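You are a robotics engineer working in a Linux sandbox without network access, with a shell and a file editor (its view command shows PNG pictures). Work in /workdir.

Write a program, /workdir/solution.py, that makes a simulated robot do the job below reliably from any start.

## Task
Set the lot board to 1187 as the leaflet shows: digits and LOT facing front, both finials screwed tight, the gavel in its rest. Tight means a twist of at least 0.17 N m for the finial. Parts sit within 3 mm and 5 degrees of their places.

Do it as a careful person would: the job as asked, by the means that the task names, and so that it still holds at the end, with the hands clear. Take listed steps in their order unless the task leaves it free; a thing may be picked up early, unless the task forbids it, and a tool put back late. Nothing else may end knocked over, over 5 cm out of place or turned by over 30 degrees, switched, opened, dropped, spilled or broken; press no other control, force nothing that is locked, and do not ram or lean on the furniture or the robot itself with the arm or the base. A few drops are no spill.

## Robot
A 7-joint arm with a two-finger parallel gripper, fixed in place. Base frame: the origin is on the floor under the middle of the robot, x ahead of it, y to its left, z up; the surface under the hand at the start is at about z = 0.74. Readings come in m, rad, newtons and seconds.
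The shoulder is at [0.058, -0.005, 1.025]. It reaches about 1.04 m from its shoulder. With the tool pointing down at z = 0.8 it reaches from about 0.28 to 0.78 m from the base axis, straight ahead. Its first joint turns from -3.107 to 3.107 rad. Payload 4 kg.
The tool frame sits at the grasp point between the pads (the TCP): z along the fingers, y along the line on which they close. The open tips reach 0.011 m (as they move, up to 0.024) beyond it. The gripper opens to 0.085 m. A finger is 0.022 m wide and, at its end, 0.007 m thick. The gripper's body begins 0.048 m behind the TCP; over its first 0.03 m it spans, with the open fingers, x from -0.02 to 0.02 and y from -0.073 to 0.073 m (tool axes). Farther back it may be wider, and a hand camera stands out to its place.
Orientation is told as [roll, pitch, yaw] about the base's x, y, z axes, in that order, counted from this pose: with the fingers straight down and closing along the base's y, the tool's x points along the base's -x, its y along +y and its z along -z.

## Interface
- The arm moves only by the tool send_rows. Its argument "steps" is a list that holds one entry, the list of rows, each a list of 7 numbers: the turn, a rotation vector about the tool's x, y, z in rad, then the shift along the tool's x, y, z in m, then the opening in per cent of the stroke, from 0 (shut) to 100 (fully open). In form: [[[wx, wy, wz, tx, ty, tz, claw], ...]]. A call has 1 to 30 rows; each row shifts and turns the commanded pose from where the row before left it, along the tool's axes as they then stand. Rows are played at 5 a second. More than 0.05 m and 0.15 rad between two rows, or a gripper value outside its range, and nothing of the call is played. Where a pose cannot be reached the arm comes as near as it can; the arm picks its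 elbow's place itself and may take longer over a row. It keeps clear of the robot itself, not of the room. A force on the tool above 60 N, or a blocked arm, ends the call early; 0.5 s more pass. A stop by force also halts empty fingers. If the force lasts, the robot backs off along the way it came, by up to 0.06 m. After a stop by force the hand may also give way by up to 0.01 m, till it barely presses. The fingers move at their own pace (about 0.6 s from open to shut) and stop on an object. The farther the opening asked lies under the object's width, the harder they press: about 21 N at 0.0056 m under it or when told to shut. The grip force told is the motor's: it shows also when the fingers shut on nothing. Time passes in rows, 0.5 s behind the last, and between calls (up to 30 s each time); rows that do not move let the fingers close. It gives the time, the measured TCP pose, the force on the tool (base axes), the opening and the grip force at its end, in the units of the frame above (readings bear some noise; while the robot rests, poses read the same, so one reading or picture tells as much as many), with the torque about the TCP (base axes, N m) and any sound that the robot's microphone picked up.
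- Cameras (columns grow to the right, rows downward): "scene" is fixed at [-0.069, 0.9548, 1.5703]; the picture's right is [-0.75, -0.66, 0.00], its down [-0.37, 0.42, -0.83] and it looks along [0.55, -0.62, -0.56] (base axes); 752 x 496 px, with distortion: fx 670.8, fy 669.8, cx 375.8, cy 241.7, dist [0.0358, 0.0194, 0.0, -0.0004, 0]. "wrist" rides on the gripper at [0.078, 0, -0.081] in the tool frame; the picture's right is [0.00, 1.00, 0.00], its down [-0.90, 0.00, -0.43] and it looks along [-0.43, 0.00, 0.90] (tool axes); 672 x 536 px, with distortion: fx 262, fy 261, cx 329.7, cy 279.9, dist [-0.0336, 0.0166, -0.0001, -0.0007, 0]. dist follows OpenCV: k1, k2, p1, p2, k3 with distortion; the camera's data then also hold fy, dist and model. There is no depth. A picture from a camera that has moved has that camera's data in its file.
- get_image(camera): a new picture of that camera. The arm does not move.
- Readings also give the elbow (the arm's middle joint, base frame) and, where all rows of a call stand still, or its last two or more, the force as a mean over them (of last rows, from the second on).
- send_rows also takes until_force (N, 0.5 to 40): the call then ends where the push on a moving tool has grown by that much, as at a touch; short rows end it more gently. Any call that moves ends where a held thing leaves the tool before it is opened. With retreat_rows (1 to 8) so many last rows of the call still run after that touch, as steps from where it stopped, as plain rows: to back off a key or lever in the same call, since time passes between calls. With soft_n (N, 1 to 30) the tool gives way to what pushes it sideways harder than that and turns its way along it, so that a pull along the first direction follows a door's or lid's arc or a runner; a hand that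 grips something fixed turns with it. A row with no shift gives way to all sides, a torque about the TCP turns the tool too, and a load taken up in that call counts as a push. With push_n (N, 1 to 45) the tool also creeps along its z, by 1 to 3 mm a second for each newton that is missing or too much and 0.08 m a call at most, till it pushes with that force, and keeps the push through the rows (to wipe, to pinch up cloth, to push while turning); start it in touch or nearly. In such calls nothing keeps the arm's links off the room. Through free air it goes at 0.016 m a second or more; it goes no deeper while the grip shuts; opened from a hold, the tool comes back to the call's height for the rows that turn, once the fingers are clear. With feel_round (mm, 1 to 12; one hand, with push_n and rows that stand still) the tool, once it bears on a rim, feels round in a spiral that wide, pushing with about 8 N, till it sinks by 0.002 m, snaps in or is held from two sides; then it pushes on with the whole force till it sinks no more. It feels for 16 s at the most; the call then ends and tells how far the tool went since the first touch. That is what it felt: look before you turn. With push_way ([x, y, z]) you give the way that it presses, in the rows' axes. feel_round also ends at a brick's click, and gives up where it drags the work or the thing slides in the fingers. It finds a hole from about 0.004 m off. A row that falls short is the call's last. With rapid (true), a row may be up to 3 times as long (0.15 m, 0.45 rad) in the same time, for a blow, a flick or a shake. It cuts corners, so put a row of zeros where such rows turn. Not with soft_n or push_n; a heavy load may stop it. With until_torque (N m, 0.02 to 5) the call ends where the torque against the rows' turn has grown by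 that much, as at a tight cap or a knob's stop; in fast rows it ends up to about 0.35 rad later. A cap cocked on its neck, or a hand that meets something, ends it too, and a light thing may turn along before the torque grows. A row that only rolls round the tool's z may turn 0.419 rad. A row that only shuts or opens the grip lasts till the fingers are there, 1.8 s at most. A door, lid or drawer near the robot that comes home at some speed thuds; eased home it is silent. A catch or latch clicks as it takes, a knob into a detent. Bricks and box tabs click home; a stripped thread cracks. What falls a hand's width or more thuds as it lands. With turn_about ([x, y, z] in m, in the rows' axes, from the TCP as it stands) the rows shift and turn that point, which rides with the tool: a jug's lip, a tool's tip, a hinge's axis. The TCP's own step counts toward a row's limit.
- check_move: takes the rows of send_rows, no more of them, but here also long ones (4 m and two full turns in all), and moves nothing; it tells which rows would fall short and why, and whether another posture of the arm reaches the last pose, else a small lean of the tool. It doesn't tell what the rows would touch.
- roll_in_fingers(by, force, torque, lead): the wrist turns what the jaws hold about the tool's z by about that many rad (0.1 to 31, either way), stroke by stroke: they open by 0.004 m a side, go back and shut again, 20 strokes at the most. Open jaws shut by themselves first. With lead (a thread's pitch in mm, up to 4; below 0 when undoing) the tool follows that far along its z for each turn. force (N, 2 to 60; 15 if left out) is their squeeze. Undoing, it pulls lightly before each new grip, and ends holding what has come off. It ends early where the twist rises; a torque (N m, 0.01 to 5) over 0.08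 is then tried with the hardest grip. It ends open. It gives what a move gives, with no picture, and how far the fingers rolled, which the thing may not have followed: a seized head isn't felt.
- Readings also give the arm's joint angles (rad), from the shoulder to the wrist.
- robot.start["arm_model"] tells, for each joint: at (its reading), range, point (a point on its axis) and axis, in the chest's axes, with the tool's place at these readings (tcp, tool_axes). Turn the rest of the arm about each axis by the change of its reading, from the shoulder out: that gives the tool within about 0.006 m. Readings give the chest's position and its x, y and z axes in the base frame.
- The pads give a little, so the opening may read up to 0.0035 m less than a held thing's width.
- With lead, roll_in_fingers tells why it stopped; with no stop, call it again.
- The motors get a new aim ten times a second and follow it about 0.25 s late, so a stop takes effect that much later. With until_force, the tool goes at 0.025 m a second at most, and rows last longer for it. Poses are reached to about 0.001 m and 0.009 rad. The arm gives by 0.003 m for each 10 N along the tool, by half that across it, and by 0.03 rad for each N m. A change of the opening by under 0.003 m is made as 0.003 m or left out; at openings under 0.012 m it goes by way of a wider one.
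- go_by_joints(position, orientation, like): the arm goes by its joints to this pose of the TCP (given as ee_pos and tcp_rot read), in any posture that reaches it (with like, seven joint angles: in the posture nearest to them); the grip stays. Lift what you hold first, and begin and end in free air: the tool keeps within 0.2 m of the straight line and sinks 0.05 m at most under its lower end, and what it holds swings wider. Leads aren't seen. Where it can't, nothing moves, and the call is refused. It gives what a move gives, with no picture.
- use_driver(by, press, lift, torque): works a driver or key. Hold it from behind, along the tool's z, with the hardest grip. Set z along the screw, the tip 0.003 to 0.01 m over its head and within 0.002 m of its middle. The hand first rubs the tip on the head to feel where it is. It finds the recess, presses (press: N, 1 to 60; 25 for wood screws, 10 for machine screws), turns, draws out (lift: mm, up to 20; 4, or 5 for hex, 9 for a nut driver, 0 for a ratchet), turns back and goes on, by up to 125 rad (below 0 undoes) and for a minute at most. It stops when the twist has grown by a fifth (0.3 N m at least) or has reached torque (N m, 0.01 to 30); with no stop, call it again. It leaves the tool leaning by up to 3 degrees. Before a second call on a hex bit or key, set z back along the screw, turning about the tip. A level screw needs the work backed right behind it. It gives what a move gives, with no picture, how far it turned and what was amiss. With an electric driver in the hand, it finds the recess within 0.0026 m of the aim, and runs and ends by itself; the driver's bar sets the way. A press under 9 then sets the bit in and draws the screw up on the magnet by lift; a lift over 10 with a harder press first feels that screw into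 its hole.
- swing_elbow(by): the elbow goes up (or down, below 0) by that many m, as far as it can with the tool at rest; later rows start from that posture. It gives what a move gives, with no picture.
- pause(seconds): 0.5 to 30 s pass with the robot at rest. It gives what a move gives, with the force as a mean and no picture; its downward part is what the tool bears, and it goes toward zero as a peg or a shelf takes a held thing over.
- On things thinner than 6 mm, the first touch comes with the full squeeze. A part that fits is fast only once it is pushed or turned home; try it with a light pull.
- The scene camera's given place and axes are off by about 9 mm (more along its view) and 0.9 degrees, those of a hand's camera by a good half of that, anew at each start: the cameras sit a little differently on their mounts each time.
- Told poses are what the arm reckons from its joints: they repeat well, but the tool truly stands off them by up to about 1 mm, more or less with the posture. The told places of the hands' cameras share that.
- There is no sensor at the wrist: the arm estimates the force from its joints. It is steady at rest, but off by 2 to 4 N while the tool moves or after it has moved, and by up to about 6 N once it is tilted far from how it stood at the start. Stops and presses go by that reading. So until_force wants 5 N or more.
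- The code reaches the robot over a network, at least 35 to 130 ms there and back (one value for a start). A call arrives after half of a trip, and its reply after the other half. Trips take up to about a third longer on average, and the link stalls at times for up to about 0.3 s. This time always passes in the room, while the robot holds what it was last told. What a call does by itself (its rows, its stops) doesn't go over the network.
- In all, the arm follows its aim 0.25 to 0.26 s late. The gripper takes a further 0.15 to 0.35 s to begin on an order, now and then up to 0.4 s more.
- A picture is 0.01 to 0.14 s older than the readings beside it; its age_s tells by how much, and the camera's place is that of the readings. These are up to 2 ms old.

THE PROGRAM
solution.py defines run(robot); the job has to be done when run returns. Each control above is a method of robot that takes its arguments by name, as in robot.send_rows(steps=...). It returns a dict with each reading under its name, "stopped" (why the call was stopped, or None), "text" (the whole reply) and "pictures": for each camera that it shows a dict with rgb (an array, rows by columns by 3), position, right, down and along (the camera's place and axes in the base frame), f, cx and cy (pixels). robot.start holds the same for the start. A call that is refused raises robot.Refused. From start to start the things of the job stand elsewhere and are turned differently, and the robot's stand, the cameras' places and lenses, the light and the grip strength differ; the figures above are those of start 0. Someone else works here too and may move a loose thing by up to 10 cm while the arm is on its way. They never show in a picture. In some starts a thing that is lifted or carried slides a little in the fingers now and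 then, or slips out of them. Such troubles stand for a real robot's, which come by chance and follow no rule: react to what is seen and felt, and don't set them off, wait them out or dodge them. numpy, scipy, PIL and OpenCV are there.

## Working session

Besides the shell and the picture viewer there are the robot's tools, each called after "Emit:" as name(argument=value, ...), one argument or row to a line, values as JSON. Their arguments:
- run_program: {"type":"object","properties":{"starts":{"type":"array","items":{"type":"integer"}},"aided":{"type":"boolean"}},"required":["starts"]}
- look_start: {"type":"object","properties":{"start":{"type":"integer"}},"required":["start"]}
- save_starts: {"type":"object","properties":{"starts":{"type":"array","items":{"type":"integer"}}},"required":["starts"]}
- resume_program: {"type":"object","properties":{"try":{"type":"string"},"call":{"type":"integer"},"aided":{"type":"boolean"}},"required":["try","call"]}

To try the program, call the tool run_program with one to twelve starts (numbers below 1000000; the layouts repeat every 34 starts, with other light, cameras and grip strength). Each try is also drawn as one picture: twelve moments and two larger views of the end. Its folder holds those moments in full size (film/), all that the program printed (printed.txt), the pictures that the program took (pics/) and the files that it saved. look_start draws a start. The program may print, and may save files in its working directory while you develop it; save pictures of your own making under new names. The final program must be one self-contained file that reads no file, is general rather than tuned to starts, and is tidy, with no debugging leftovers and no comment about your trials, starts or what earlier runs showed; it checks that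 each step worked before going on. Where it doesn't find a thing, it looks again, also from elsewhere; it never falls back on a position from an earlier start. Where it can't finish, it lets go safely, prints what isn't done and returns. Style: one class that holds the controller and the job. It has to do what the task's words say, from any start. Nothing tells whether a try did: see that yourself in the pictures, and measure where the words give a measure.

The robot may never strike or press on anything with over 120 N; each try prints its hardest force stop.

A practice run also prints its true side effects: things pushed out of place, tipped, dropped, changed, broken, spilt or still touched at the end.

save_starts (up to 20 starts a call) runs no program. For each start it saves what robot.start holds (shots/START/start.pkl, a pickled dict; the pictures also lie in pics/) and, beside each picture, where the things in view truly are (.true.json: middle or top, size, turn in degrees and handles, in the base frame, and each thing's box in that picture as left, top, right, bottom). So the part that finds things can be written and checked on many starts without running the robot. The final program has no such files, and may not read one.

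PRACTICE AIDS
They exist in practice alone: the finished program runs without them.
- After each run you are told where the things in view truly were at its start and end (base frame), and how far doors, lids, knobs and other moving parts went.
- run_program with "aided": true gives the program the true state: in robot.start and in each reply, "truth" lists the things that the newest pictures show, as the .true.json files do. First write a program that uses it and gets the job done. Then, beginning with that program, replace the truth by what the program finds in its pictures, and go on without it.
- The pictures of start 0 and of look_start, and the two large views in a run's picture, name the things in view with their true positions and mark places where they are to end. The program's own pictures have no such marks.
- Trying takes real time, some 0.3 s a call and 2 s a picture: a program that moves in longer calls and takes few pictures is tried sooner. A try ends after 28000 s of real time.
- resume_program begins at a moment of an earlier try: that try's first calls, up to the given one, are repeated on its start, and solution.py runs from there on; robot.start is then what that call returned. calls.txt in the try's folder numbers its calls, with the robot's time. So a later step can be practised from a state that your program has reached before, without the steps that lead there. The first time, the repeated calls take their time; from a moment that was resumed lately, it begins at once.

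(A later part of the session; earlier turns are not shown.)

Emit:
run_program(
  starts=[34,35,36,37,38,39,40,41,42,43,66,67],
  aided=false,
)

```text
start 34: the program ran to its end; ended at 864 s after 262 calls; force stops 0; side effects: none; picture: runs/030_start34/film.png
truly, at the start (base frame, m): number one tile middle [0.542, 0.421, 0.783], turned -97.0 degrees; number one tile middle [0.664, 0.376, 0.783], turned -88.0 degrees; number eight tile middle [0.659, 0.499, 0.783], turned -88.0 degrees; number seven tile middle [0.549, 0.482, 0.783], turned -97.0 degrees; header rail middle [0.746, -0.05, 0.755], turned -87.0 degrees; gavel middle [0.492, -0.179, 0.753], turned -88.0 degrees; finial middle [0.683, -0.019, 0.756], turned -76.0 degrees; finial middle [0.667, -0.108, 0.756], turned -105.0 degrees; number four tile middle [0.534, 0.359, 0.783], turned -97.0 degrees; tile holder middle [0.542, 0.421, 0.751], turned -97.0 degrees
truly, at the end (base frame, m): number one tile middle [0.62, 0.228, 0.799], turned -90.0 degrees; number one tile middle [0.62, 0.176, 0.799], turned -90.0 degrees; number eight tile middle [0.62, 0.124, 0.799], turned -90.0 degrees; number seven tile middle [0.62, 0.072, 0.799], turned -90.0 degrees; header rail middle [0.62, 0.15, 0.85], turned -90.0 degrees; gavel middle [0.552, 0.145, 0.781], turned -90.0 degrees; finial middle [0.62, 0.028, 0.881], turned -101.0 degrees; finial middle [0.62, 0.272, 0.881], turned -128.0 degrees; lot board middle [0.58, 0.15, 0.808], turned -90.0 degrees; number four tile middle [0.534, 0.359, 0.783], turned -97.0 degrees
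Done: tile 1 of 1187.
Done: tile 2 of 1187.
Done: tile 3 of 1187.
Done: tile 4 of 1187.
Done: header rail.
Done: left finial.
Done: right finial.
Done: gavel.

start 35: the program ran to its end; ended at 797 s after 275 calls; force stops 0; side effects: none; picture: runs/030_start35/film.png
truly, at the start (base frame, m): number one tile middle [0.397, 0.313, 0.783], turned -61.0 degrees; number one tile middle [0.708, 0.181, 0.783], turned -102.0 degrees; number eight tile middle [0.734, 0.302, 0.783], turned -102.0 degrees; number seven tile middle [0.367, 0.367, 0.783], turned -61.0 degrees; header rail middle [0.638, -0.252, 0.755], turned -84.0 degrees; gavel middle [0.474, -0.268, 0.753], turned -48.0 degrees; finial middle [0.75, -0.178, 0.752], turned 180.0 degrees; finial middle [0.725, -0.236, 0.756], turned -109.0 degrees; number four tile middle [0.427, 0.259, 0.783], turned -61.0 degrees; lot board middle [0.58, 0.05, 0.808], turned -90.0 degrees; tile holder middle [0.397, 0.313, 0.751], turned -61.0 degrees; number three tile middle [0.721, 0.241, 0.783], turned -102.0 degrees; tile holder middle [0.721, 0.241, 0.751], turned -102.0 degrees
truly, at the end (base frame, m): number one tile middle [0.62, 0.129, 0.799], turned -90.0 degrees; number one tile middle [0.62, 0.077, 0.799], turned -90.0 degrees; number eight tile middle [0.62, 0.024, 0.799], turned -90.0 degrees; number seven tile middle [0.62, -0.027, 0.799], turned -90.0 degrees; header rail middle [0.62, 0.05, 0.85], turned -90.0 degrees; gavel middle [0.551, 0.045, 0.781], turned -90.0 degrees; finial middle [0.62, 0.172, 0.881], turned 122.0 degrees; finial middle [0.62, -0.072, 0.881], turned -133.0 degrees; number four tile middle [0.427, 0.259, 0.783], turned -61.0 degrees;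 lot board middle [0.58, 0.05, 0.808], turned -90.0 degrees; tile holder middle [0.397, 0.313, 0.751], turned -61.0 degrees; number three tile middle [0.721, 0.241, 0.783], turned -102.0 degrees; tile holder middle [0.721, 0.241, 0.751], turned -102.0 degrees
Done: tile 1 of 1187.
Done: tile 2 of 1187.
Done: tile 3 of 1187.
Done: tile 4 of 1187.
Done: header rail.
Done: left finial.
Done: right finial.
Done: gavel.

start 36: the program ran to its end; ended at 1031 s after 379 calls; force stops 0; side effects: none; picture: runs/030_start36/film.png
truly, at the start (base frame, m): number one tile middle [0.45, 0.31, 0.783], turned -71.0 degrees; number one tile middle [0.676, 0.246, 0.783], turned -104.0 degrees; number eight tile middle [0.706, 0.366, 0.783], turned -104.0 degrees; number seven tile middle [0.43, 0.368, 0.783], turned -71.0 degrees; header rail middle [0.705, -0.203, 0.755], turned 97.0 degrees; gavel middle [0.418, -0.26, 0.753], turned -106.0 degrees; finial middle [0.591, -0.159, 0.756], turned -101.0 degrees; finial middle [0.563, -0.203, 0.756], turned -76.0 degrees; lot board middle [0.53, 0.05, 0.808], turned -90.0 degrees; number four tile middle [0.471, 0.251, 0.783], turned -71.0 degrees; tile holder middle [0.45, 0.31, 0.751], turned -71.0 degrees; number three tile middle [0.691, 0.306, 0.783], turned -104.0 degrees; tile holder middle [0.691, 0.306, 0.751], turned -104.0 degrees
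truly, at the end (base frame, m): number one tile middle [0.57, 0.128, 0.799], turned -90.0 degrees; number one tile middle [0.57, 0.076, 0.799], turned -90.0 degrees; number eight tile middle [0.57, 0.024, 0.799], turned -90.0 degrees; number seven tile middle [0.57, -0.028, 0.799], turned -90.0 degrees; header rail middle [0.57, 0.051, 0.85], turned -90.0 degrees; gavel middle [0.501, 0.045, 0.781], turned -90.0 degrees; finial middle [0.57, -0.072, 0.881], turned -93.0 degrees; finial middle [0.57, 0.172, 0.881], turned -110.0 degrees; number four tile middle [0.471, 0.251, 0.783], turned -71.0 degrees; lot board middle [0.53, 0.05, 0.808], turned -90.0 degrees; tile holder middle [0.45, 0.31, 0.751], turned -71.0 degrees; number three tile middle [0.691, 0.306, 0.783], turned -104.0 degrees
Done: tile 1 of 1187.
Setback: the part slipped out of the fingers.
Done: tile 2 of 1187.
Setback: the tile can't be made out in the fingers.
Putting it down by touch: the tile can't be made out in the fingers.
Done: tile 3 of 1187.
Done: tile 4 of 1187.
Done: header rail.
Done: left finial.
Done: right finial.
Setback: the gavel is not in its seat.
Done: gavel.

start 37: the program ran to its end; ended at 964 s after 347 calls; force stops 0; side effects: none; picture: runs/030_start37/film.png
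truly, at the start (base frame, m): number one tile middle [0.405, 0.388, 0.783], turned -85.0 degrees; number one tile middle [0.643, 0.327, 0.783], turned -57.0 degrees; number eight tile middle [0.575, 0.43, 0.783], turned -57.0 degrees; number seven tile middle [0.4, 0.45, 0.783], turned -85.0 degrees; header rail middle [0.714, -0.146, 0.755], turned -87.0 degrees; gavel middle [0.488, -0.183, 0.753], turned -79.0 degrees; finial middle [0.631, 0.017, 0.756], turned -69.0 degrees; finial middle [0.658, -0.181, 0.756], turned -104.0 degrees; lot board middle [0.53, 0.1, 0.808], turned -90.0 degrees; number four tile middle [0.41, 0.326, 0.783], turned -85.0 degrees; number three tile middle [0.609, 0.378, 0.783], turned -57.0 degrees; leaflet middle [0.844, 0.225, 0.873], turned -86.0 degrees; tile holder middle [0.405, 0.388, 0.751], turned -85.0 degrees; tile holder middle [0.609, 0.378, 0.751], turned -57.0 degrees
truly, at the end (base frame, m): number one tile middle [0.57, 0.179, 0.799], turned -90.0 degrees; number one tile middle [0.57, 0.126, 0.799], turned -90.0 degrees; number eight tile middle [0.57, 0.074, 0.799], turned -89.0 degrees; number seven tile middle [0.57, 0.022, 0.799], turned -90.0 degrees; header rail middle [0.57, 0.101, 0.85], turned -90.0 degrees; gavel middle [0.502, 0.094, 0.781], turned -89.0 degrees; finial middle [0.57, 0.222, 0.881], turned -32.0 degrees; finial middle [0.57, -0.022, 0.881], turned -55.0 degrees; lot board middle [0.53, 0.1, 0.808], turned -90.0 degrees; number four tile middle [0.41, 0.326, 0.783], turned -85.0 degrees; number three tile middle [0.609, 0.378, 0.783], turned -57.0 degrees
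Done: tile 1 of 1187.
Done: tile 2 of 1187.
Done: tile 3 of 1187.
Done: tile 4 of 1187.
Done: header rail.
Done: left finial.
Setback: the part slipped out of the fingers.
Done: right finial.
Setback: the part slipped out of the fingers.
Done: gavel.

start 38: the program ran to its end; ended at 843 s after 291 calls; force stops 0; side effects: none; picture: runs/030_start38/film.png
truly, at the start (base frame, m): number one tile middle [0.478, 0.327, 0.783], turned -101.0 degrees; number one tile middle [0.614, 0.346, 0.783], turned -84.0 degrees; number eight tile middle [0.6, 0.469, 0.783], turned -84.0 degrees; number seven tile middle [0.49, 0.388, 0.783], turned -101.0 degrees; header rail middle [0.443, 0.084, 0.755], turned 121.0 degrees; gavel middle [0.529, -0.173, 0.753], turned -59.0 degrees; finial middle [0.757, -0.092, 0.756], turned -54.0 degrees; finial middle [0.766, -0.154, 0.752], turned 50.0 degrees; number four tile middle [0.467, 0.266, 0.783], turned -101.0 degrees; tile holder middle [0.478, 0.327, 0.751], turned -101.0 degrees; number three tile middle [0.607, 0.408, 0.783], turned -84.0 degrees
truly, at the end (base frame, m): number one tile middle [0.669, 0.179, 0.799], turned -90.0 degrees; number one tile middle [0.669, 0.127, 0.799], turned -90.0 degrees; number eight tile middle [0.669, 0.074, 0.799], turned -90.0 degrees; number seven tile middle [0.669, 0.022, 0.799], turned -90.0 degrees; header rail middle [0.669, 0.1, 0.85], turned -90.0 degrees; gavel middle [0.602, 0.094, 0.781], turned -90.0 degrees; finial middle [0.67, 0.222, 0.881], turned -86.0 degrees; finial middle [0.67, -0.022, 0.881], turned 65.0 degrees; number four tile middle [0.466, 0.266, 0.783], turned -100.0 degrees; lot board middle [0.63, 0.1, 0.808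], turned -90.0 degrees; tile holder middle [0.477, 0.328, 0.751], turned -100.0 degrees
Done: tile 1 of 1187.
Done: tile 2 of 1187.
Done: tile 3 of 1187.
Done: tile 4 of 1187.
Done: header rail.
Done: left finial.
Done: right finial.
Done: gavel.

start 39: the program ran to its end; ended at 1041 s after 351 calls; force stops 0; side effects: none; picture: runs/030_start39/film.png
truly, at the start (base frame, m): number one tile middle [0.469, 0.31, 0.783], turned -92.0 degrees; number one tile middle [0.572, 0.24, 0.783], turned -81.0 degrees; number eight tile middle [0.554, 0.363, 0.783], turned -81.0 degrees; number seven tile middle [0.471, 0.372, 0.783], turned -92.0 degrees; header rail middle [0.643, -0.367, 0.755], turned 89.0 degrees; gavel middle [0.47, -0.312, 0.753], turned -68.0 degrees; finial middle [0.712, -0.218, 0.752], turned -147.0 degrees; finial middle [0.74, -0.303, 0.756], turned -108.0 degrees; lot board middle [0.58, 0.0, 0.808], turned -90.0 degrees
truly, at the end (base frame, m): number one tile middle [0.62, 0.078, 0.799], turned -90.0 degrees; number one tile middle [0.621, 0.027, 0.799], turned -90.0 degrees; number eight tile middle [0.621, -0.026, 0.799], turned -90.0 degrees; number seven tile middle [0.62, -0.078, 0.799], turned -90.0 degrees; header rail middle [0.62, 0.001, 0.85], turned -90.0 degrees; gavel middle [0.553, -0.005, 0.781], turned -91.0 degrees; finial middle [0.62, 0.122, 0.881], turned -141.0 degrees; finial middle [0.62, -0.122, 0.881], turned -164.0 degrees; number four tile middle [0.467, 0.248, 0.783], turned -92.0 degrees; lot board middle [0.58, 0.0, 0.808], turned -90.0 degrees; number three tile middle [0.563, 0.302, 0.783], turned -81.0 degrees; tile holder middle [0.469, 0.31, 0.751], turned -92.0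 degrees; tile holder middle [0.563, 0.302, 0.751], turned -81.0 degrees
Done: tile 1 of 1187.
Done: tile 2 of 1187.
Done: tile 3 of 1187.
Done: tile 4 of 1187.
Setback: the rail has moved.
Setback: the part slipped out of the fingers.
Done: header rail.
Done: left finial.
Done: right finial.
Done: gavel.

start 40: the program ran to its end; ended at 1094 s after 402 calls; force stops 0; side effects: none; picture: runs/030_start40/film.png
truly, at the start (base frame, m): number one tile middle [0.424, 0.41, 0.783], turned -122.0 degrees; number one tile middle [0.558, 0.32, 0.783], turned -96.0 degrees; number eight tile middle [0.571, 0.443, 0.783], turned -96.0 degrees; number seven tile middle [0.457, 0.463, 0.783], turned -122.0 degrees; header rail middle [0.579, -0.256, 0.755], turned 93.0 degrees; gavel middle [0.375, -0.138, 0.753], turned -109.0 degrees; finial middle [0.682, -0.138, 0.752], turned 157.0 degrees; finial middle [0.651, -0.217, 0.756], turned -76.0 degrees; lot board middle [0.53, 0.1, 0.808], turned -90.0 degrees
truly, at the end (base frame, m): number one tile middle [0.57, 0.179, 0.799], turned -90.0 degrees; number one tile middle [0.57, 0.127, 0.799], turned -90.0 degrees; number eight tile middle [0.57, 0.074, 0.799], turned -90.0 degrees; number seven tile middle [0.57, 0.022, 0.799], turned -90.0 degrees; header rail middle [0.57, 0.101, 0.85], turned -90.0 degrees; gavel middle [0.503, 0.093, 0.781], turned -90.0 degrees; finial middle [0.57, -0.022, 0.881], turned 33.0 degrees; finial middle [0.57, 0.222, 0.881], turned -95.0 degrees; lot board middle [0.53, 0.1, 0.808], turned -90.0 degrees; leaflet middle [0.739, 0.139, 0.873], turned -86.0 degrees; number four tile middle [0.391, 0.358, 0.783], turned -122.0 degrees; number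 three tile middle [0.564, 0.381, 0.783], turned -96.0 degrees
Done: tile 1 of 1187.
Done: tile 2 of 1187.
Setback: the part slipped out of the fingers.
Done: tile 3 of 1187.
Done: tile 4 of 1187.
Done: header rail.
Done: left finial.
Setback: the part slipped out of the fingers.
Setback: the right finial is not tight.
Done: right finial.
Done: gavel.

start 41: the program ran to its end; ended at 991 s after 381 calls; force stops 0; side effects: none; picture: runs/030_start41/film.png
truly, at the start (base frame, m): number one tile middle [0.409, 0.195, 0.783], turned -120.0 degrees; number one tile middle [0.59, 0.249, 0.783], turned -81.0 degrees; number eight tile middle [0.57, 0.372, 0.783], turned -81.0 degrees; number seven tile middle [0.44, 0.249, 0.783], turned -120.0 degrees; header rail middle [0.632, -0.273, 0.755], turned -84.0 degrees; gavel middle [0.514, -0.285, 0.753], turned -82.0 degrees; finial middle [0.728, -0.2, 0.752], turned 2.0 degrees; finial middle [0.761, -0.264, 0.756], turned -55.0 degrees; number three tile middle [0.58, 0.311, 0.783], turned -81.0 degrees; number four tile middle [0.377, 0.142, 0.783], turned -120.0 degrees; tile holder middle [0.409, 0.195, 0.751], turned -120.0 degrees; tile holder middle [0.58, 0.311, 0.751], turned -81.0 degrees; lot board middle [0.58, 0.05, 0.808], turned -90.0 degrees
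truly, at the end (base frame, m): number one tile middle [0.62, 0.128, 0.799], turned -90.0 degrees; number one tile middle [0.62, 0.076, 0.799], turned -90.0 degrees; number eight tile middle [0.62, 0.024, 0.799], turned -90.0 degrees; number seven tile middle [0.62, -0.028, 0.799], turned -90.0 degrees; header rail middle [0.62, 0.051, 0.85], turned -90.0 degrees; gavel middle [0.551, 0.044, 0.781], turned -90.0 degrees; finial middle [0.62, 0.172, 0.881], turned -51.0 degrees; finial middle [0.62, -0.072, 0.881], turned -105.0 degrees; number four tile middle [0.377, 0.142, 0.783], turned -120.0 degrees; lot board middle [0.58, 0.05, 0.808], turned -90.0 degrees; tile holder middle [0.409, 0.195, 0.751], turned -120.0 degrees; number three tile middle [0.58, 0.311, 0.783], turned -81.0 degrees; tile holder middle [0.58, 0.311, 0.751], turned -81.0 degrees; leaflet middle [0.832, 0.096, 0.873], turned -94.0 degrees
Done: tile 1 of 1187.
Done: tile 2 of 1187.
Done: tile 3 of 1187.
Setback: the part slipped out of the fingers.
Done: tile 4 of 1187.
Done: header rail.
Setback: the part slipped out of the fingers.
Done: left finial.
Done: right finial.
Done: gavel.

start 42: the program ran to its end; ended at 838 s after 266 calls; force stops 0; side effects: none; picture: runs/030_start42/film.png
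truly, at the start (base frame, m): number one tile middle [0.457, 0.327, 0.783], turned -79.0 degrees; number one tile middle [0.597, 0.286, 0.783], turned -117.0 degrees; number eight tile middle [0.654, 0.397, 0.783], turned -117.0 degrees; number seven tile middle [0.445, 0.388, 0.783], turned -79.0 degrees; header rail middle [0.58, -0.265, 0.755], turned -90.0 degrees; gavel middle [0.398, -0.235, 0.753], turned -60.0 degrees; finial middle [0.69, -0.191, 0.756], turned -93.0 degrees; finial middle [0.644, -0.118, 0.752], turned 41.0 degrees; lot board middle [0.53, 0.05, 0.808], turned -90.0 degrees; number four tile middle [0.469, 0.266, 0.783], turned -79.0 degrees; tile holder middle [0.457, 0.327, 0.751], turned -79.0 degrees; leaflet middle [0.827, 0.121, 0.873], turned -93.0 degrees; number three tile middle [0.625, 0.341, 0.783], turned -117.0 degrees
truly, at the end (base frame, m): number one tile middle [0.571, 0.128, 0.799], turned -90.0 degrees; number one tile middle [0.57, 0.076, 0.799], turned -90.0 degrees; number eight tile middle [0.57, 0.024, 0.799], turned -90.0 degrees; number seven tile middle [0.57, -0.028, 0.799], turned -90.0 degrees; header rail middle [0.57, 0.051, 0.85], turned -90.0 degrees; gavel middle [0.501, 0.045, 0.781], turned -90.0 degrees; finial middle [0.57, -0.072, 0.881], turned -125.0 degrees; finial middle [0.57, 0.172, 0.881], turned -161.0 degrees; lot board middle [0.53, 0.05, 0.808], turned -90.0 degrees; number four tile middle [0.469, 0.266, 0.783], turned -79.0 degrees; tile holder middle [0.457, 0.327, 0.751], turned -79.0 degrees; number three tile middle [0.625, 0.341, 0.783], turned -117.0 degrees; leaflet middle [0.827, 0.121, 0.873], turned -93.0 degrees; tile holder middle [0.625, 0.341, 0.751], turned -117.0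 degrees
Done: tile 1 of 1187.
Done: tile 2 of 1187.
Done: tile 3 of 1187.
Done: tile 4 of 1187.
Done: header rail.
Done: left finial.
Done: right finial.
Done: gavel.

start 43: the program ran to its end; ended at 815 s after 270 calls; force stops 0; side effects: none; picture: runs/030_start43/film.png
truly, at the start (base frame, m): number one tile middle [0.575, 0.35, 0.783], turned -79.0 degrees; number one tile middle [0.711, 0.29, 0.783], turned -80.0 degrees; number eight tile middle [0.69, 0.412, 0.783], turned -80.0 degrees; number seven tile middle [0.564, 0.411, 0.783], turned -79.0 degrees; header rail middle [0.675, -0.261, 0.755], turned -87.0 degrees; gavel middle [0.543, -0.233, 0.753], turned -78.0 degrees; finial middle [0.746, -0.106, 0.756], turned -102.0 degrees; finial middle [0.741, -0.266, 0.752], turned -3.0 degrees; number four tile middle [0.587, 0.289, 0.783], turned -79.0 degrees; tile holder middle [0.575, 0.35, 0.751], turned -79.0 degrees; lot board middle [0.63, 0.05, 0.808], turned -90.0 degrees; number three tile middle [0.701, 0.351, 0.783], turned -80.0 degrees; tile holder middle [0.701, 0.351, 0.751], turned -80.0 degrees
truly, at the end (base frame, m): number one tile middle [0.67, 0.128, 0.799], turned -90.0 degrees; number one tile middle [0.67, 0.076, 0.799], turned -90.0 degrees; number eight tile middle [0.67, 0.024, 0.799], turned -90.0 degrees; number seven tile middle [0.67, -0.027, 0.799], turned -90.0 degrees; header rail middle [0.671, 0.05, 0.85], turned -90.0 degrees; gavel middle [0.601, 0.046, 0.781], turned -90.0 degrees; finial middle [0.67, 0.172, 0.881], turned 22.0 degrees; finial middle [0.67, -0.072, 0.881], turned 59.0 degrees; lot board middle [0.63, 0.05, 0.808], turned -90.0 degrees; number four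 tile middle [0.587, 0.289, 0.783], turned -79.0 degrees; tile holder middle [0.575, 0.35, 0.751], turned -79.0 degrees
Done: tile 1 of 1187.
Done: tile 2 of 1187.
Done: tile 3 of 1187.
Done: tile 4 of 1187.
Done: header rail.
Done: left finial.
Done: right finial.
Done: gavel.

start 66: the program ran to its end; ended at 904 s after 310 calls; force stops 0; side effects: none; picture: runs/030_start66/film.png
truly, at the start (base frame, m): number one tile middle [0.477, 0.466, 0.783], turned -64.0 degrees; number one tile middle [0.598, 0.402, 0.783], turned -87.0 degrees; number eight tile middle [0.591, 0.526, 0.783], turned -87.0 degrees; number seven tile middle [0.449, 0.521, 0.783], turned -64.0 degrees; header rail middle [0.582, -0.137, 0.755], turned -90.0 degrees; gavel middle [0.417, -0.126, 0.753], turned -113.0 degrees; finial middle [0.671, -0.013, 0.752], turned -149.0 degrees; finial middle [0.649, -0.131, 0.756], turned -60.0 degrees; lot board middle [0.53, 0.2, 0.808], turned -90.0 degrees; number four tile middle [0.504, 0.41, 0.783], turned -64.0 degrees; leaflet middle [0.799, 0.295, 0.873], turned -72.0 degrees; number three tile middle [0.594, 0.464, 0.783], turned -87.0 degrees; tile holder middle [0.477, 0.466, 0.751], turned -64.0 degrees; tile holder middle [0.594, 0.464, 0.751], turned -87.0 degrees
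truly, at the end (base frame, m): number one tile middle [0.57, 0.279, 0.799], turned -90.0 degrees; number one tile middle [0.57, 0.227, 0.799], turned -90.0 degrees; number eight tile middle [0.57, 0.175, 0.799], turned -90.0 degrees; number seven tile middle [0.57, 0.122, 0.799], turned -90.0 degrees; header rail middle [0.569, 0.2, 0.85], turned -90.0 degrees; gavel middle [0.501, 0.195, 0.781], turned -90.0 degrees; finial middle [0.57, 0.078, 0.881], turned 46.0 degrees; finial middle [0.57, 0.322, 0.881], turned -82.0 degrees; lot board middle [0.53, 0.2, 0.808], turned -90.0 degrees; number four tile middle [0.504, 0.41, 0.783], turned -64.0 degrees
Done: tile 1 of 1187.
Done: tile 2 of 1187.
Done: tile 3 of 1187.
Done: tile 4 of 1187.
Done: header rail.
Done: left finial.
Done: right finial.
Done: gavel.

start 67: the program ran to its end; ended at 1126 s after 367 calls; force stops 0; side effects: none; picture: runs/030_start67/film.png
truly, at the start (base frame, m): number one tile middle [0.437, 0.407, 0.783], turned -65.0 degrees; number one tile middle [0.659, 0.268, 0.783], turned -88.0 degrees; number eight tile middle [0.654, 0.392, 0.783], turned -88.0 degrees; number seven tile middle [0.411, 0.464, 0.783], turned -65.0 degrees; header rail middle [0.594, -0.2, 0.755], turned -93.0 degrees; gavel middle [0.491, -0.23, 0.753], turned -93.0 degrees; finial middle [0.642, -0.027, 0.756], turned -73.0 degrees; finial middle [0.653, -0.152, 0.752], turned 97.0 degrees; lot board middle [0.53, 0.1, 0.808], turned -90.0 degrees; leaflet middle [0.811, 0.118, 0.873], turned -86.0 degrees; number four tile middle [0.463, 0.351, 0.783], turned -65.0 degrees
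truly, at the end (base frame, m): number one tile middle [0.57, 0.179, 0.799], turned -90.0 degrees; number one tile middle [0.569, 0.126, 0.799], turned -90.0 degrees; number eight tile middle [0.57, 0.074, 0.799], turned -89.0 degrees; number seven tile middle [0.57, 0.022, 0.799], turned -90.0 degrees; header rail middle [0.57, 0.101, 0.85], turned -90.0 degrees; gavel middle [0.501, 0.094, 0.781], turned -90.0 degrees; finial middle [0.57, 0.222, 0.881], turned -41.0 degrees; finial middle [0.569, -0.022, 0.881], turned 48.0 degrees; lot board middle [0.53, 0.1, 0.808], turned -90.0 degrees; number four tile middle [0.463, 0.351, 0.783], turned -65.0 degrees; leaflet middle [0.811, 0.118, 0.873], turned -86.0 degrees; number three tile middle [0.657, 0.33, 0.783], turned -88.0 degrees; tile holder middle [0.657, 0.33, 0.751], turned -88.0 degrees
Done: tile 1 of 1187.
Done: tile 2 of 1187.
Done: tile 3 of 1187.
Done: tile 4 of 1187.
Done: header rail.
Setback: the left finial is not tight.
Setback: there is no clear way for the hand.
Setback: there is no clear way for the hand.
Done: left finial.
Done: right finial.
Done: gavel.
```

```bash
cd /workdir && for d in runs/030_*; do echo "== $d"; grep -a "roll_in" $d/log.txt | grep -a -v "^$" | cut -c1-230 | tail -30 | grep -a -c "torque asked"; done; echo; grep -a -n "roll_in\|SETBACK\|DONE" runs/030_start67/log.txt | cut -c1-330; ls runs/030_start67; cat runs/030_start67/printed.txt | tail -5
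```

```text
== runs/030_start34
4
== runs/030_start35
3
== runs/030_start36
4
== runs/030_start37
4
== runs/030_start38
4
== runs/030_start39
4
== runs/030_start40
5
== runs/030_start41
4
== runs/030_start42
4
== runs/030_start43
4
== runs/030_start66
4
== runs/030_start67
6

34:DONE #56 tile 1 of 1187 t 117.5 real 334
52:DONE #77 tile 2 of 1187 t 151.2 real 388
72:DONE #101 tile 3 of 1187 t 192.8 real 457
89:DONE #122 tile 4 of 1187 t 224.4 real 513
106:DONE #146 header rail t 258.6 real 567
127:   #173 roll_in_fingers fingers rolled: 17.104 | strokes: 6 [2.3, -1.3, 0.2] [0.19, 0.26, 0.04] 0.0373
128:   #174 roll_in_fingers fingers rolled: 15.708 | strokes: 6 [2.8, -0.5, 0.2] [0.05, 0.26, -0.03] 0.0365
129:   #175 roll_in_fingers fingers rolled: 5.533 | strokes: 5 | stopped: the twist at the wrist rose to the torque asked for [2.5, -0.1, 0.5] [0.05, 0.28, -0.06] 0.0365
130:   #176 roll_in_fingers fingers rolled: 3.997 | strokes: 2 [2.7, -0.4, 0.5] [0.14, 0.33, -0.04] 0.0359
131:   #177 roll_in_fingers fingers rolled: 0.995 | strokes: 3 [2.2, -1.4, 0.0] [0.26, 0.33, 0.05] 0.0367
135:SETBACK #183 in tighten the left finial is not tight
148:   #215 roll_in_fingers fingers rolled: 0.035 | strokes: 2 | stopped: the twist at the wrist rose to the torque asked for [0.3, -1.4, 1.3] [0.18, -0.06, 0.04] 0.0356
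149:   #216 roll_in_fingers fingers rolled: 3.997 | strokes: 2 [0.7, -0.7, 0.4] [0.11, 0.04, 0.11] 0.0365
150:   #217 roll_in_fingers fingers rolled: 0.995 | strokes: 1 [2.1, 0.1, 0.6] [0.07, 0.16, -0.08] 0.0373
153:SETBACK #220 in travel there is no clear way for the hand
155:SETBACK #221 in travel there is no clear way for the hand
168:   #254 roll_in_fingers fingers rolled: 0.035 | strokes: 2 | stopped: the twist at the wrist rose to the torque asked for [1.8, -1.3, -0.2] [0.29, 0.08, 0.16] 0.0356
169:   #255 roll_in_fingers fingers rolled: 3.997 | strokes: 2 [1.3, -1.3, 0.1] [0.19, 0.07, 0.05] 0.0365
170:   #256 roll_in_fingers fingers rolled: 0.541 | strokes: 2 | stopped: the twist at the wrist rose to the torque asked for [2.2, -0.8, -1.5] [-0.01, 0.24, -0.01] 0.0365
174:DONE #262 left finial t 754.3 real 1324
211:   #318 roll_in_fingers fingers rolled: 17.628 | strokes: 6 [0.9, -1.7, 0.9] [0.31, -0.04, 0.02] 0.0356
212:   #319 roll_in_fingers fingers rolled: 15.708 | strokes: 6 [1.9, -1.3, -0.4] [0.2, 0.21, 0.02] 0.0356
213:   #320 roll_in_fingers fingers rolled: 5.201 | strokes: 4 | stopped: the twist at the wrist rose to the torque asked for [1.7, -2.4, 0.0] [0.48, 0.14, 0.01] 0.0359
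214:   #321 roll_in_fingers fingers rolled: 3.997 | strokes: 3 [2.2, -1.6, -0.2] [0.26, 0.23, -0.02] 0.0365
215:   #322 roll_in_fingers fingers rolled: 0.82 | strokes: 2 | stopped: the twist at the wrist rose to the torque asked for [1.3, -0.5, -0.4] [0.0, 0.13, -0.01] 0.0367
219:DONE #328 right finial t 1071.3 real 1790
242:DONE #365 gavel t 1120.8 real 1858
calls.txt
film
film.png
log.txt
pics
printed.txt
replies.pkl
solution.py
Setback: there is no clear way for the hand.
Setback: there is no clear way for the hand.
Done: left finial.
Done: right finial.
Done: gavel.
```

```bash
cd /workdir && grep -a -n "roll_in\|SETBACK\|DONE" runs/030_start40/log.txt | cut -c1-330; grep -a -n "SETBACK\|DONE" runs/030_start36/log.txt | cut -c1-330
```

```text
33:DONE #56 tile 1 of 1187 t 122.7 real 347
50:DONE #80 tile 2 of 1187 t 156.5 real 398
60:SETBACK #93 in move the part slipped out of the fingers
88:DONE #137 tile 3 of 1187 t 245.8 real 549
105:DONE #158 tile 4 of 1187 t 277.5 real 602
123:DONE #183 header rail t 320.9 real 667
142:   #209 roll_in_fingers fingers rolled: 17.104 | strokes: 6 [0.4, 0.1, -0.3] [-0.09, -0.05, 0.14] 0.0355
143:   #210 roll_in_fingers fingers rolled: 15.708 | strokes: 6 [-0.1, -1.0, -1.2] [0.13, -0.04, 0.17] 0.0355
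144:   #211 roll_in_fingers fingers rolled: 5.079 | strokes: 4 | stopped: the twist at the wrist rose to the torque asked for [-0.1, -1.1, -0.3] [0.06, 0.08, 0.11] 0.0355
145:   #212 roll_in_fingers fingers rolled: 3.997 | strokes: 3 [0.0, -0.6, -0.6] [-0.02, 0.09, 0.09] 0.0352
146:   #213 roll_in_fingers fingers rolled: 0.489 | strokes: 2 | stopped: the twist at the wrist rose to the torque asked for [-0.1, -0.2, -0.2] [0.01, 0.1, -0.01] 0.0365
149:DONE #217 left finial t 588.1 real 1099
175:SETBACK #256 in move the part slipped out of the fingers
201:   #300 roll_in_fingers fingers rolled: 17.628 | strokes: 6 [-0.8, -1.6, -1.1] [0.07, -0.12, 0.22] 0.0372
202:   #301 roll_in_fingers fingers rolled: 15.708 | strokes: 6 [-1.9, -1.1, -0.7] [0.1, -0.28, 0.26] 0.0372
203:   #302 roll_in_fingers fingers rolled: 5.201 | strokes: 4 | stopped: the twist at the wrist rose to the torque asked for [-1.9, -1.3, -0.5] [0.13, -0.37, 0.07] 0.0365
204:   #303 roll_in_fingers fingers rolled: 3.997 | strokes: 3 [-1.0, -0.2, 0.0] [0.07, -0.15, 0.03] 0.0359
205:   #304 roll_in_fingers fingers rolled: 0.995 | strokes: 2 [-1.6, -0.4, 0.2] [-0.05, -0.33, 0.09] 0.0365
209:SETBACK #311 in tighten the right finial is not tight
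221:   #344 roll_in_fingers fingers rolled: 0.035 | strokes: 2 | stopped: the twist at the wrist rose to the torque asked for [-1.2, -1.3, -0.1] [0.2, -0.18, 0.13] 0.0355
222:   #345 roll_in_fingers fingers rolled: 3.997 | strokes: 2 [-0.5, -1.1, -1.4] [0.09, -0.04, 0.24] 0.0352
223:   #346 roll_in_fingers fingers rolled: 0.367 | strokes: 2 | stopped: the twist at the wrist rose to the torque asked for [-1.1, -1.3, 0.0] [0.11, -0.11, 0.25] 0.0365
227:DONE #352 right finial t 1030.5 real 1718
257:DONE #400 gavel t 1089.3 real 1799
32:DONE #54 tile 1 of 1187 t 113.6 real 375
43:SETBACK #68 in move the part slipped out of the fingers
71:DONE #110 tile 2 of 1187 t 199.4 real 512
101:SETBACK #141 in measure_grip the tile can't be made out in the fingers
103:SETBACK #145 in measure_grip the tile can't be made out in the fingers
135:DONE #192 tile 3 of 1187 t 370.4 real 789
154:DONE #215 tile 4 of 1187 t 402.6 real 831
171:DONE #239 header rail t 444.8 real 882
197:DONE #273 left finial t 692.2 real 1272
224:DONE #305 right finial t 933.9 real 1632
241:SETBACK #332 in inspect the gavel is not in its seat
264:DONE #377 gavel t 1026.3 real 1757
```

```bash
cd /workdir && sed -n 120,176p runs/030_start67/log.txt | cut -c1-250; sed -n 208,226p runs/030_start67/calls.txt | cut -c1-250
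```

```text
      move #165 True [568.2 224.  908.4] err [ 1.7  0.6 -0.1  2.8  0.3 -2.9] [0.5, -0.8, 0.5] 0.024
   #166 send_rows stopped in row 9: the force on the tool changed by as much as was asked; the commanded pose now lies on the row's line, as far along as the tool got [0.6, -1.2, 0.5] [0.15, 0.03, 0.13] 0.024
      move #166 False [568.2 224.  899.4] err [ 1.5  0.5  1.3  2.8 -1.7 -2.9] [0.6, -1.2, 0.5] 0.024
   #167 send_rows the tool went since the first touch: [-0.0003, -0.0002, -0.0005] | stopped in row 3: it sank and bears again, or is held from two sides; the commanded pose is now the measured one [1.5, 0.1, 0.4] [-0.01, -0.07, 0.06] 0.024
      fit #170 refit_board board 0.93 [529.5 100.  739.    0.    0.   -0. ] d [ 0.1 -0.3 -0.4  0.   0.  -0.2] 
      fit #170 inspect finial 0.93 [569.7 222.1 877.9   0.   -0.1 180. ] d [-0.2 -0.1  0.9 -0.1 -0.   0. ] 
      move #172 True [569.5 222.  896.3] err [-0.  -0.2  0.6 -1.1 -3.  -2. ] [0.3, -0.9, 0.4] 0.0351
   #173 roll_in_fingers fingers rolled: 17.104 | strokes: 6 [2.3, -1.3, 0.2] [0.19, 0.26, 0.04] 0.0373
   #174 roll_in_fingers fingers rolled: 15.708 | strokes: 6 [2.8, -0.5, 0.2] [0.05, 0.26, -0.03] 0.0365
   #175 roll_in_fingers fingers rolled: 5.533 | strokes: 5 | stopped: the twist at the wrist rose to the torque asked for [2.5, -0.1, 0.5] [0.05, 0.28, -0.06] 0.0365
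   #176 roll_in_fingers fingers rolled: 3.997 | strokes: 2 [2.7, -0.4, 0.5] [0.14, 0.33, -0.04] 0.0359
   #177 roll_in_fingers fingers rolled: 0.995 | strokes: 3 [2.2, -1.4, 0.0] [0.26, 0.33, 0.05] 0.0367
   #180 swing_elbow out of reach, approached as far as the arm can: row 1 [3.1, -0.5, -0.1] [0.07, 0.33, -0.04] 0.0397
      fit #183 refit_board board 0.96 [529.4 100.  739.4   0.    0.   -0. ] d [-0.2 -0.   0.4 -0.   0.  -0. ] 
      fit #183 inspect finial 0.77 [569.5 222.  872.4  -0.    0.   -0. ] d [ 0.1  0.   1.  -0.   0.   0. ] 
SETBACK #183 in tighten the left finial is not tight
  stock #205 board None 0.0 [529.7 100.3 739.4   0.    0.    0. ]
  stock #205 leaflet None 0.0 [717.4 106.3 740.   -0.   -0.    3.3]
  stock #205 tile 4 0.63 [463.3 351.8 783.   -0.    0.   25.7]
  stock #205 tile 3 0.84 [656.4 330.  783.    0.   -0.    2.4]
  stock #205 gavel None 0.0 [ 494.6 -140.3  757.6    3.2   -0.1   -2.5]
  stock #205 finial None 0.0 [ 652.1 -144.2  751.9   89.9    6.1    6.1]
  stock #205 finial None 0.0 [569.5 222.  872.4  -0.    0.   -0. ]
   #208 swing_elbow out of reach, approached as far as the arm can: row 1 [1.3, -1.3, 0.6] [0.2, 0.1, 0.09] 0.0848
      fit #211 refit finial 0.67 [569.7 222.5 872.4  -0.    0.   -2.4] d [ 0.1  0.5  0.   0.   0.  -2.4] 
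      fit #211 refit finial 0.68 [569.8 222.5 872.8   0.1  -0.4  -6.1] d [ 0.1  0.   0.4  0.2 -0.5 -3.8] 
  studied #211 finial None 0.0 [569.7 222.5 872.4  -0.    0.   -2.4]
      move #214 True [569.6 222.3 891.7] err [-0.7 -0.9 -0.5  1.2 -2.   2. ] [0.8, -1.6, 0.8] 0.0351
   #215 roll_in_fingers fingers rolled: 0.035 | strokes: 2 | stopped: the twist at the wrist rose to the torque asked for [0.3, -1.4, 1.3] [0.18, -0.06, 0.04] 0.0356
   #216 roll_in_fingers fingers rolled: 3.997 | strokes: 2 [0.7, -0.7, 0.4] [0.11, 0.04, 0.11] 0.0365
   #217 roll_in_fingers fingers rolled: 0.995 | strokes: 1 [2.1, 0.1, 0.6] [0.07, 0.16, -0.08] 0.0373
   #220 swing_elbow out of reach, approached as far as the arm can: row 1 [1.9, -0.6, 0.8] [0.18, 0.12, -0.02] 0.04
DETOUR #220 None
SETBACK #220 in travel there is no clear way for the hand
DETOUR #221 None
SETBACK #221 in travel there is no clear way for the hand
   #223 go_by_joints  [3.4, -0.5, 0.0] [0.19, 0.48, 0.06] 0.0853
  stock #246 board None 0.0 [529.6 100.5 739.4   0.    0.   -0. ]
  stock #246 leaflet None 0.0 [717.4 106.3 740.   -0.   -0.    3.3]
  stock #246 tile 4 0.63 [463.3 351.8 783.   -0.    0.   25.7]
  stock #246 tile 3 0.84 [656.4 330.  783.    0.   -0.    2.4]
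  stock #246 gavel None 0.0 [ 494.6 -140.3  757.6    3.2   -0.1   -2.5]
  stock #246 finial None 0.0 [ 652.1 -144.2  751.9   89.9    6.1    6.1]
  stock #246 finial None 0.0 [569.7 222.5 872.4  -0.    0.   -2.4]
      fit #250 refit finial 0.65 [569.2 222.6 872.4  -0.    0.   -3.7] d [-0.4  0.1 -0.   0.   0.  -1.3] 
      fit #250 refit finial 0.66 [569.3 222.6 872.3  -0.   -0.5  -8.1] d [ 0.1 -0.  -0.2 -0.  -0.5 -4.4] 
  studied #250 finial None 0.0 [569.2 222.6 872.4  -0.    0.   -3.7]
      move #253 True [569.7 222.5 891.7] err [-0.1  0.5 -0.4 -0.8 -2.  -2. ] [2.8, -0.2, 0.1] 0.0356
   #254 roll_in_fingers fingers rolled: 0.035 | strokes: 2 | stopped: the twist at the wrist rose to the torque asked for [1.8, -1.3, -0.2] [0.29, 0.08, 0.16] 0.0356
   #255 roll_in_fingers fingers rolled: 3.997 | strokes: 2 [1.3, -1.3, 0.1] [0.19, 0.07, 0.05] 0.0365
   #256 roll_in_fingers fingers rolled: 0.541 | strokes: 2 | stopped: the twist at the wrist rose to the torque asked for [2.2, -0.8, -1.5] [-0.01, 0.24, -0.01] 0.0365
   #259 swing_elbow out of reach, approached as far as the arm can: row 1 [2.7, -1.9, -1.3] [0.33, 0.32, -0.04] 0.0397
      fit #262 refit_board board 0.97 [529.4 100.4 739.6   0.    0.   -0. ] d [-0.2 -0.1  0.2 -0.   0.  -0. ] 
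      fit #262 inspect finial 0.75 [569.5 222.4 872.8  -0.   -0.   -0. ] d [ 0.   0.   1.2 -0.  -0.   0. ] 
DONE #262 left finial t 754.3 real 1324
   #266 swing_elbow out of reach, approached as far as the arm can: row 1 [2.4, -0.7, 0.2] [0.27, 0.18, 0.03] 0.0397
      fit #268 refit finial 0.62 [ 651.9 -143.6  751.9   89.8    6.1    6.1] d [-0.1  0.  -0.6 -0.   0.  -0. ] 
208 583.7 s swing_elbow
209 586.3 s send_rows
210 587.1 s send_rows
211 587.2 s get_image
212 589.7 s send_rows
213 591.1 s send_rows
214 593.5 s send_rows
215 605.0 s roll_in_fingers
216 618.7 s roll_in_fingers
217 633.9 s roll_in_fingers
218 635.2 s send_rows
219 637.0 s send_rows
220 638.5 s swing_elbow
221 642.8 s send_rows
222 646.2 s send_rows
223 659.5 s go_by_joints
224 660.4 s send_rows
225 660.5 s get_image
226 663.0 s send_rows
```

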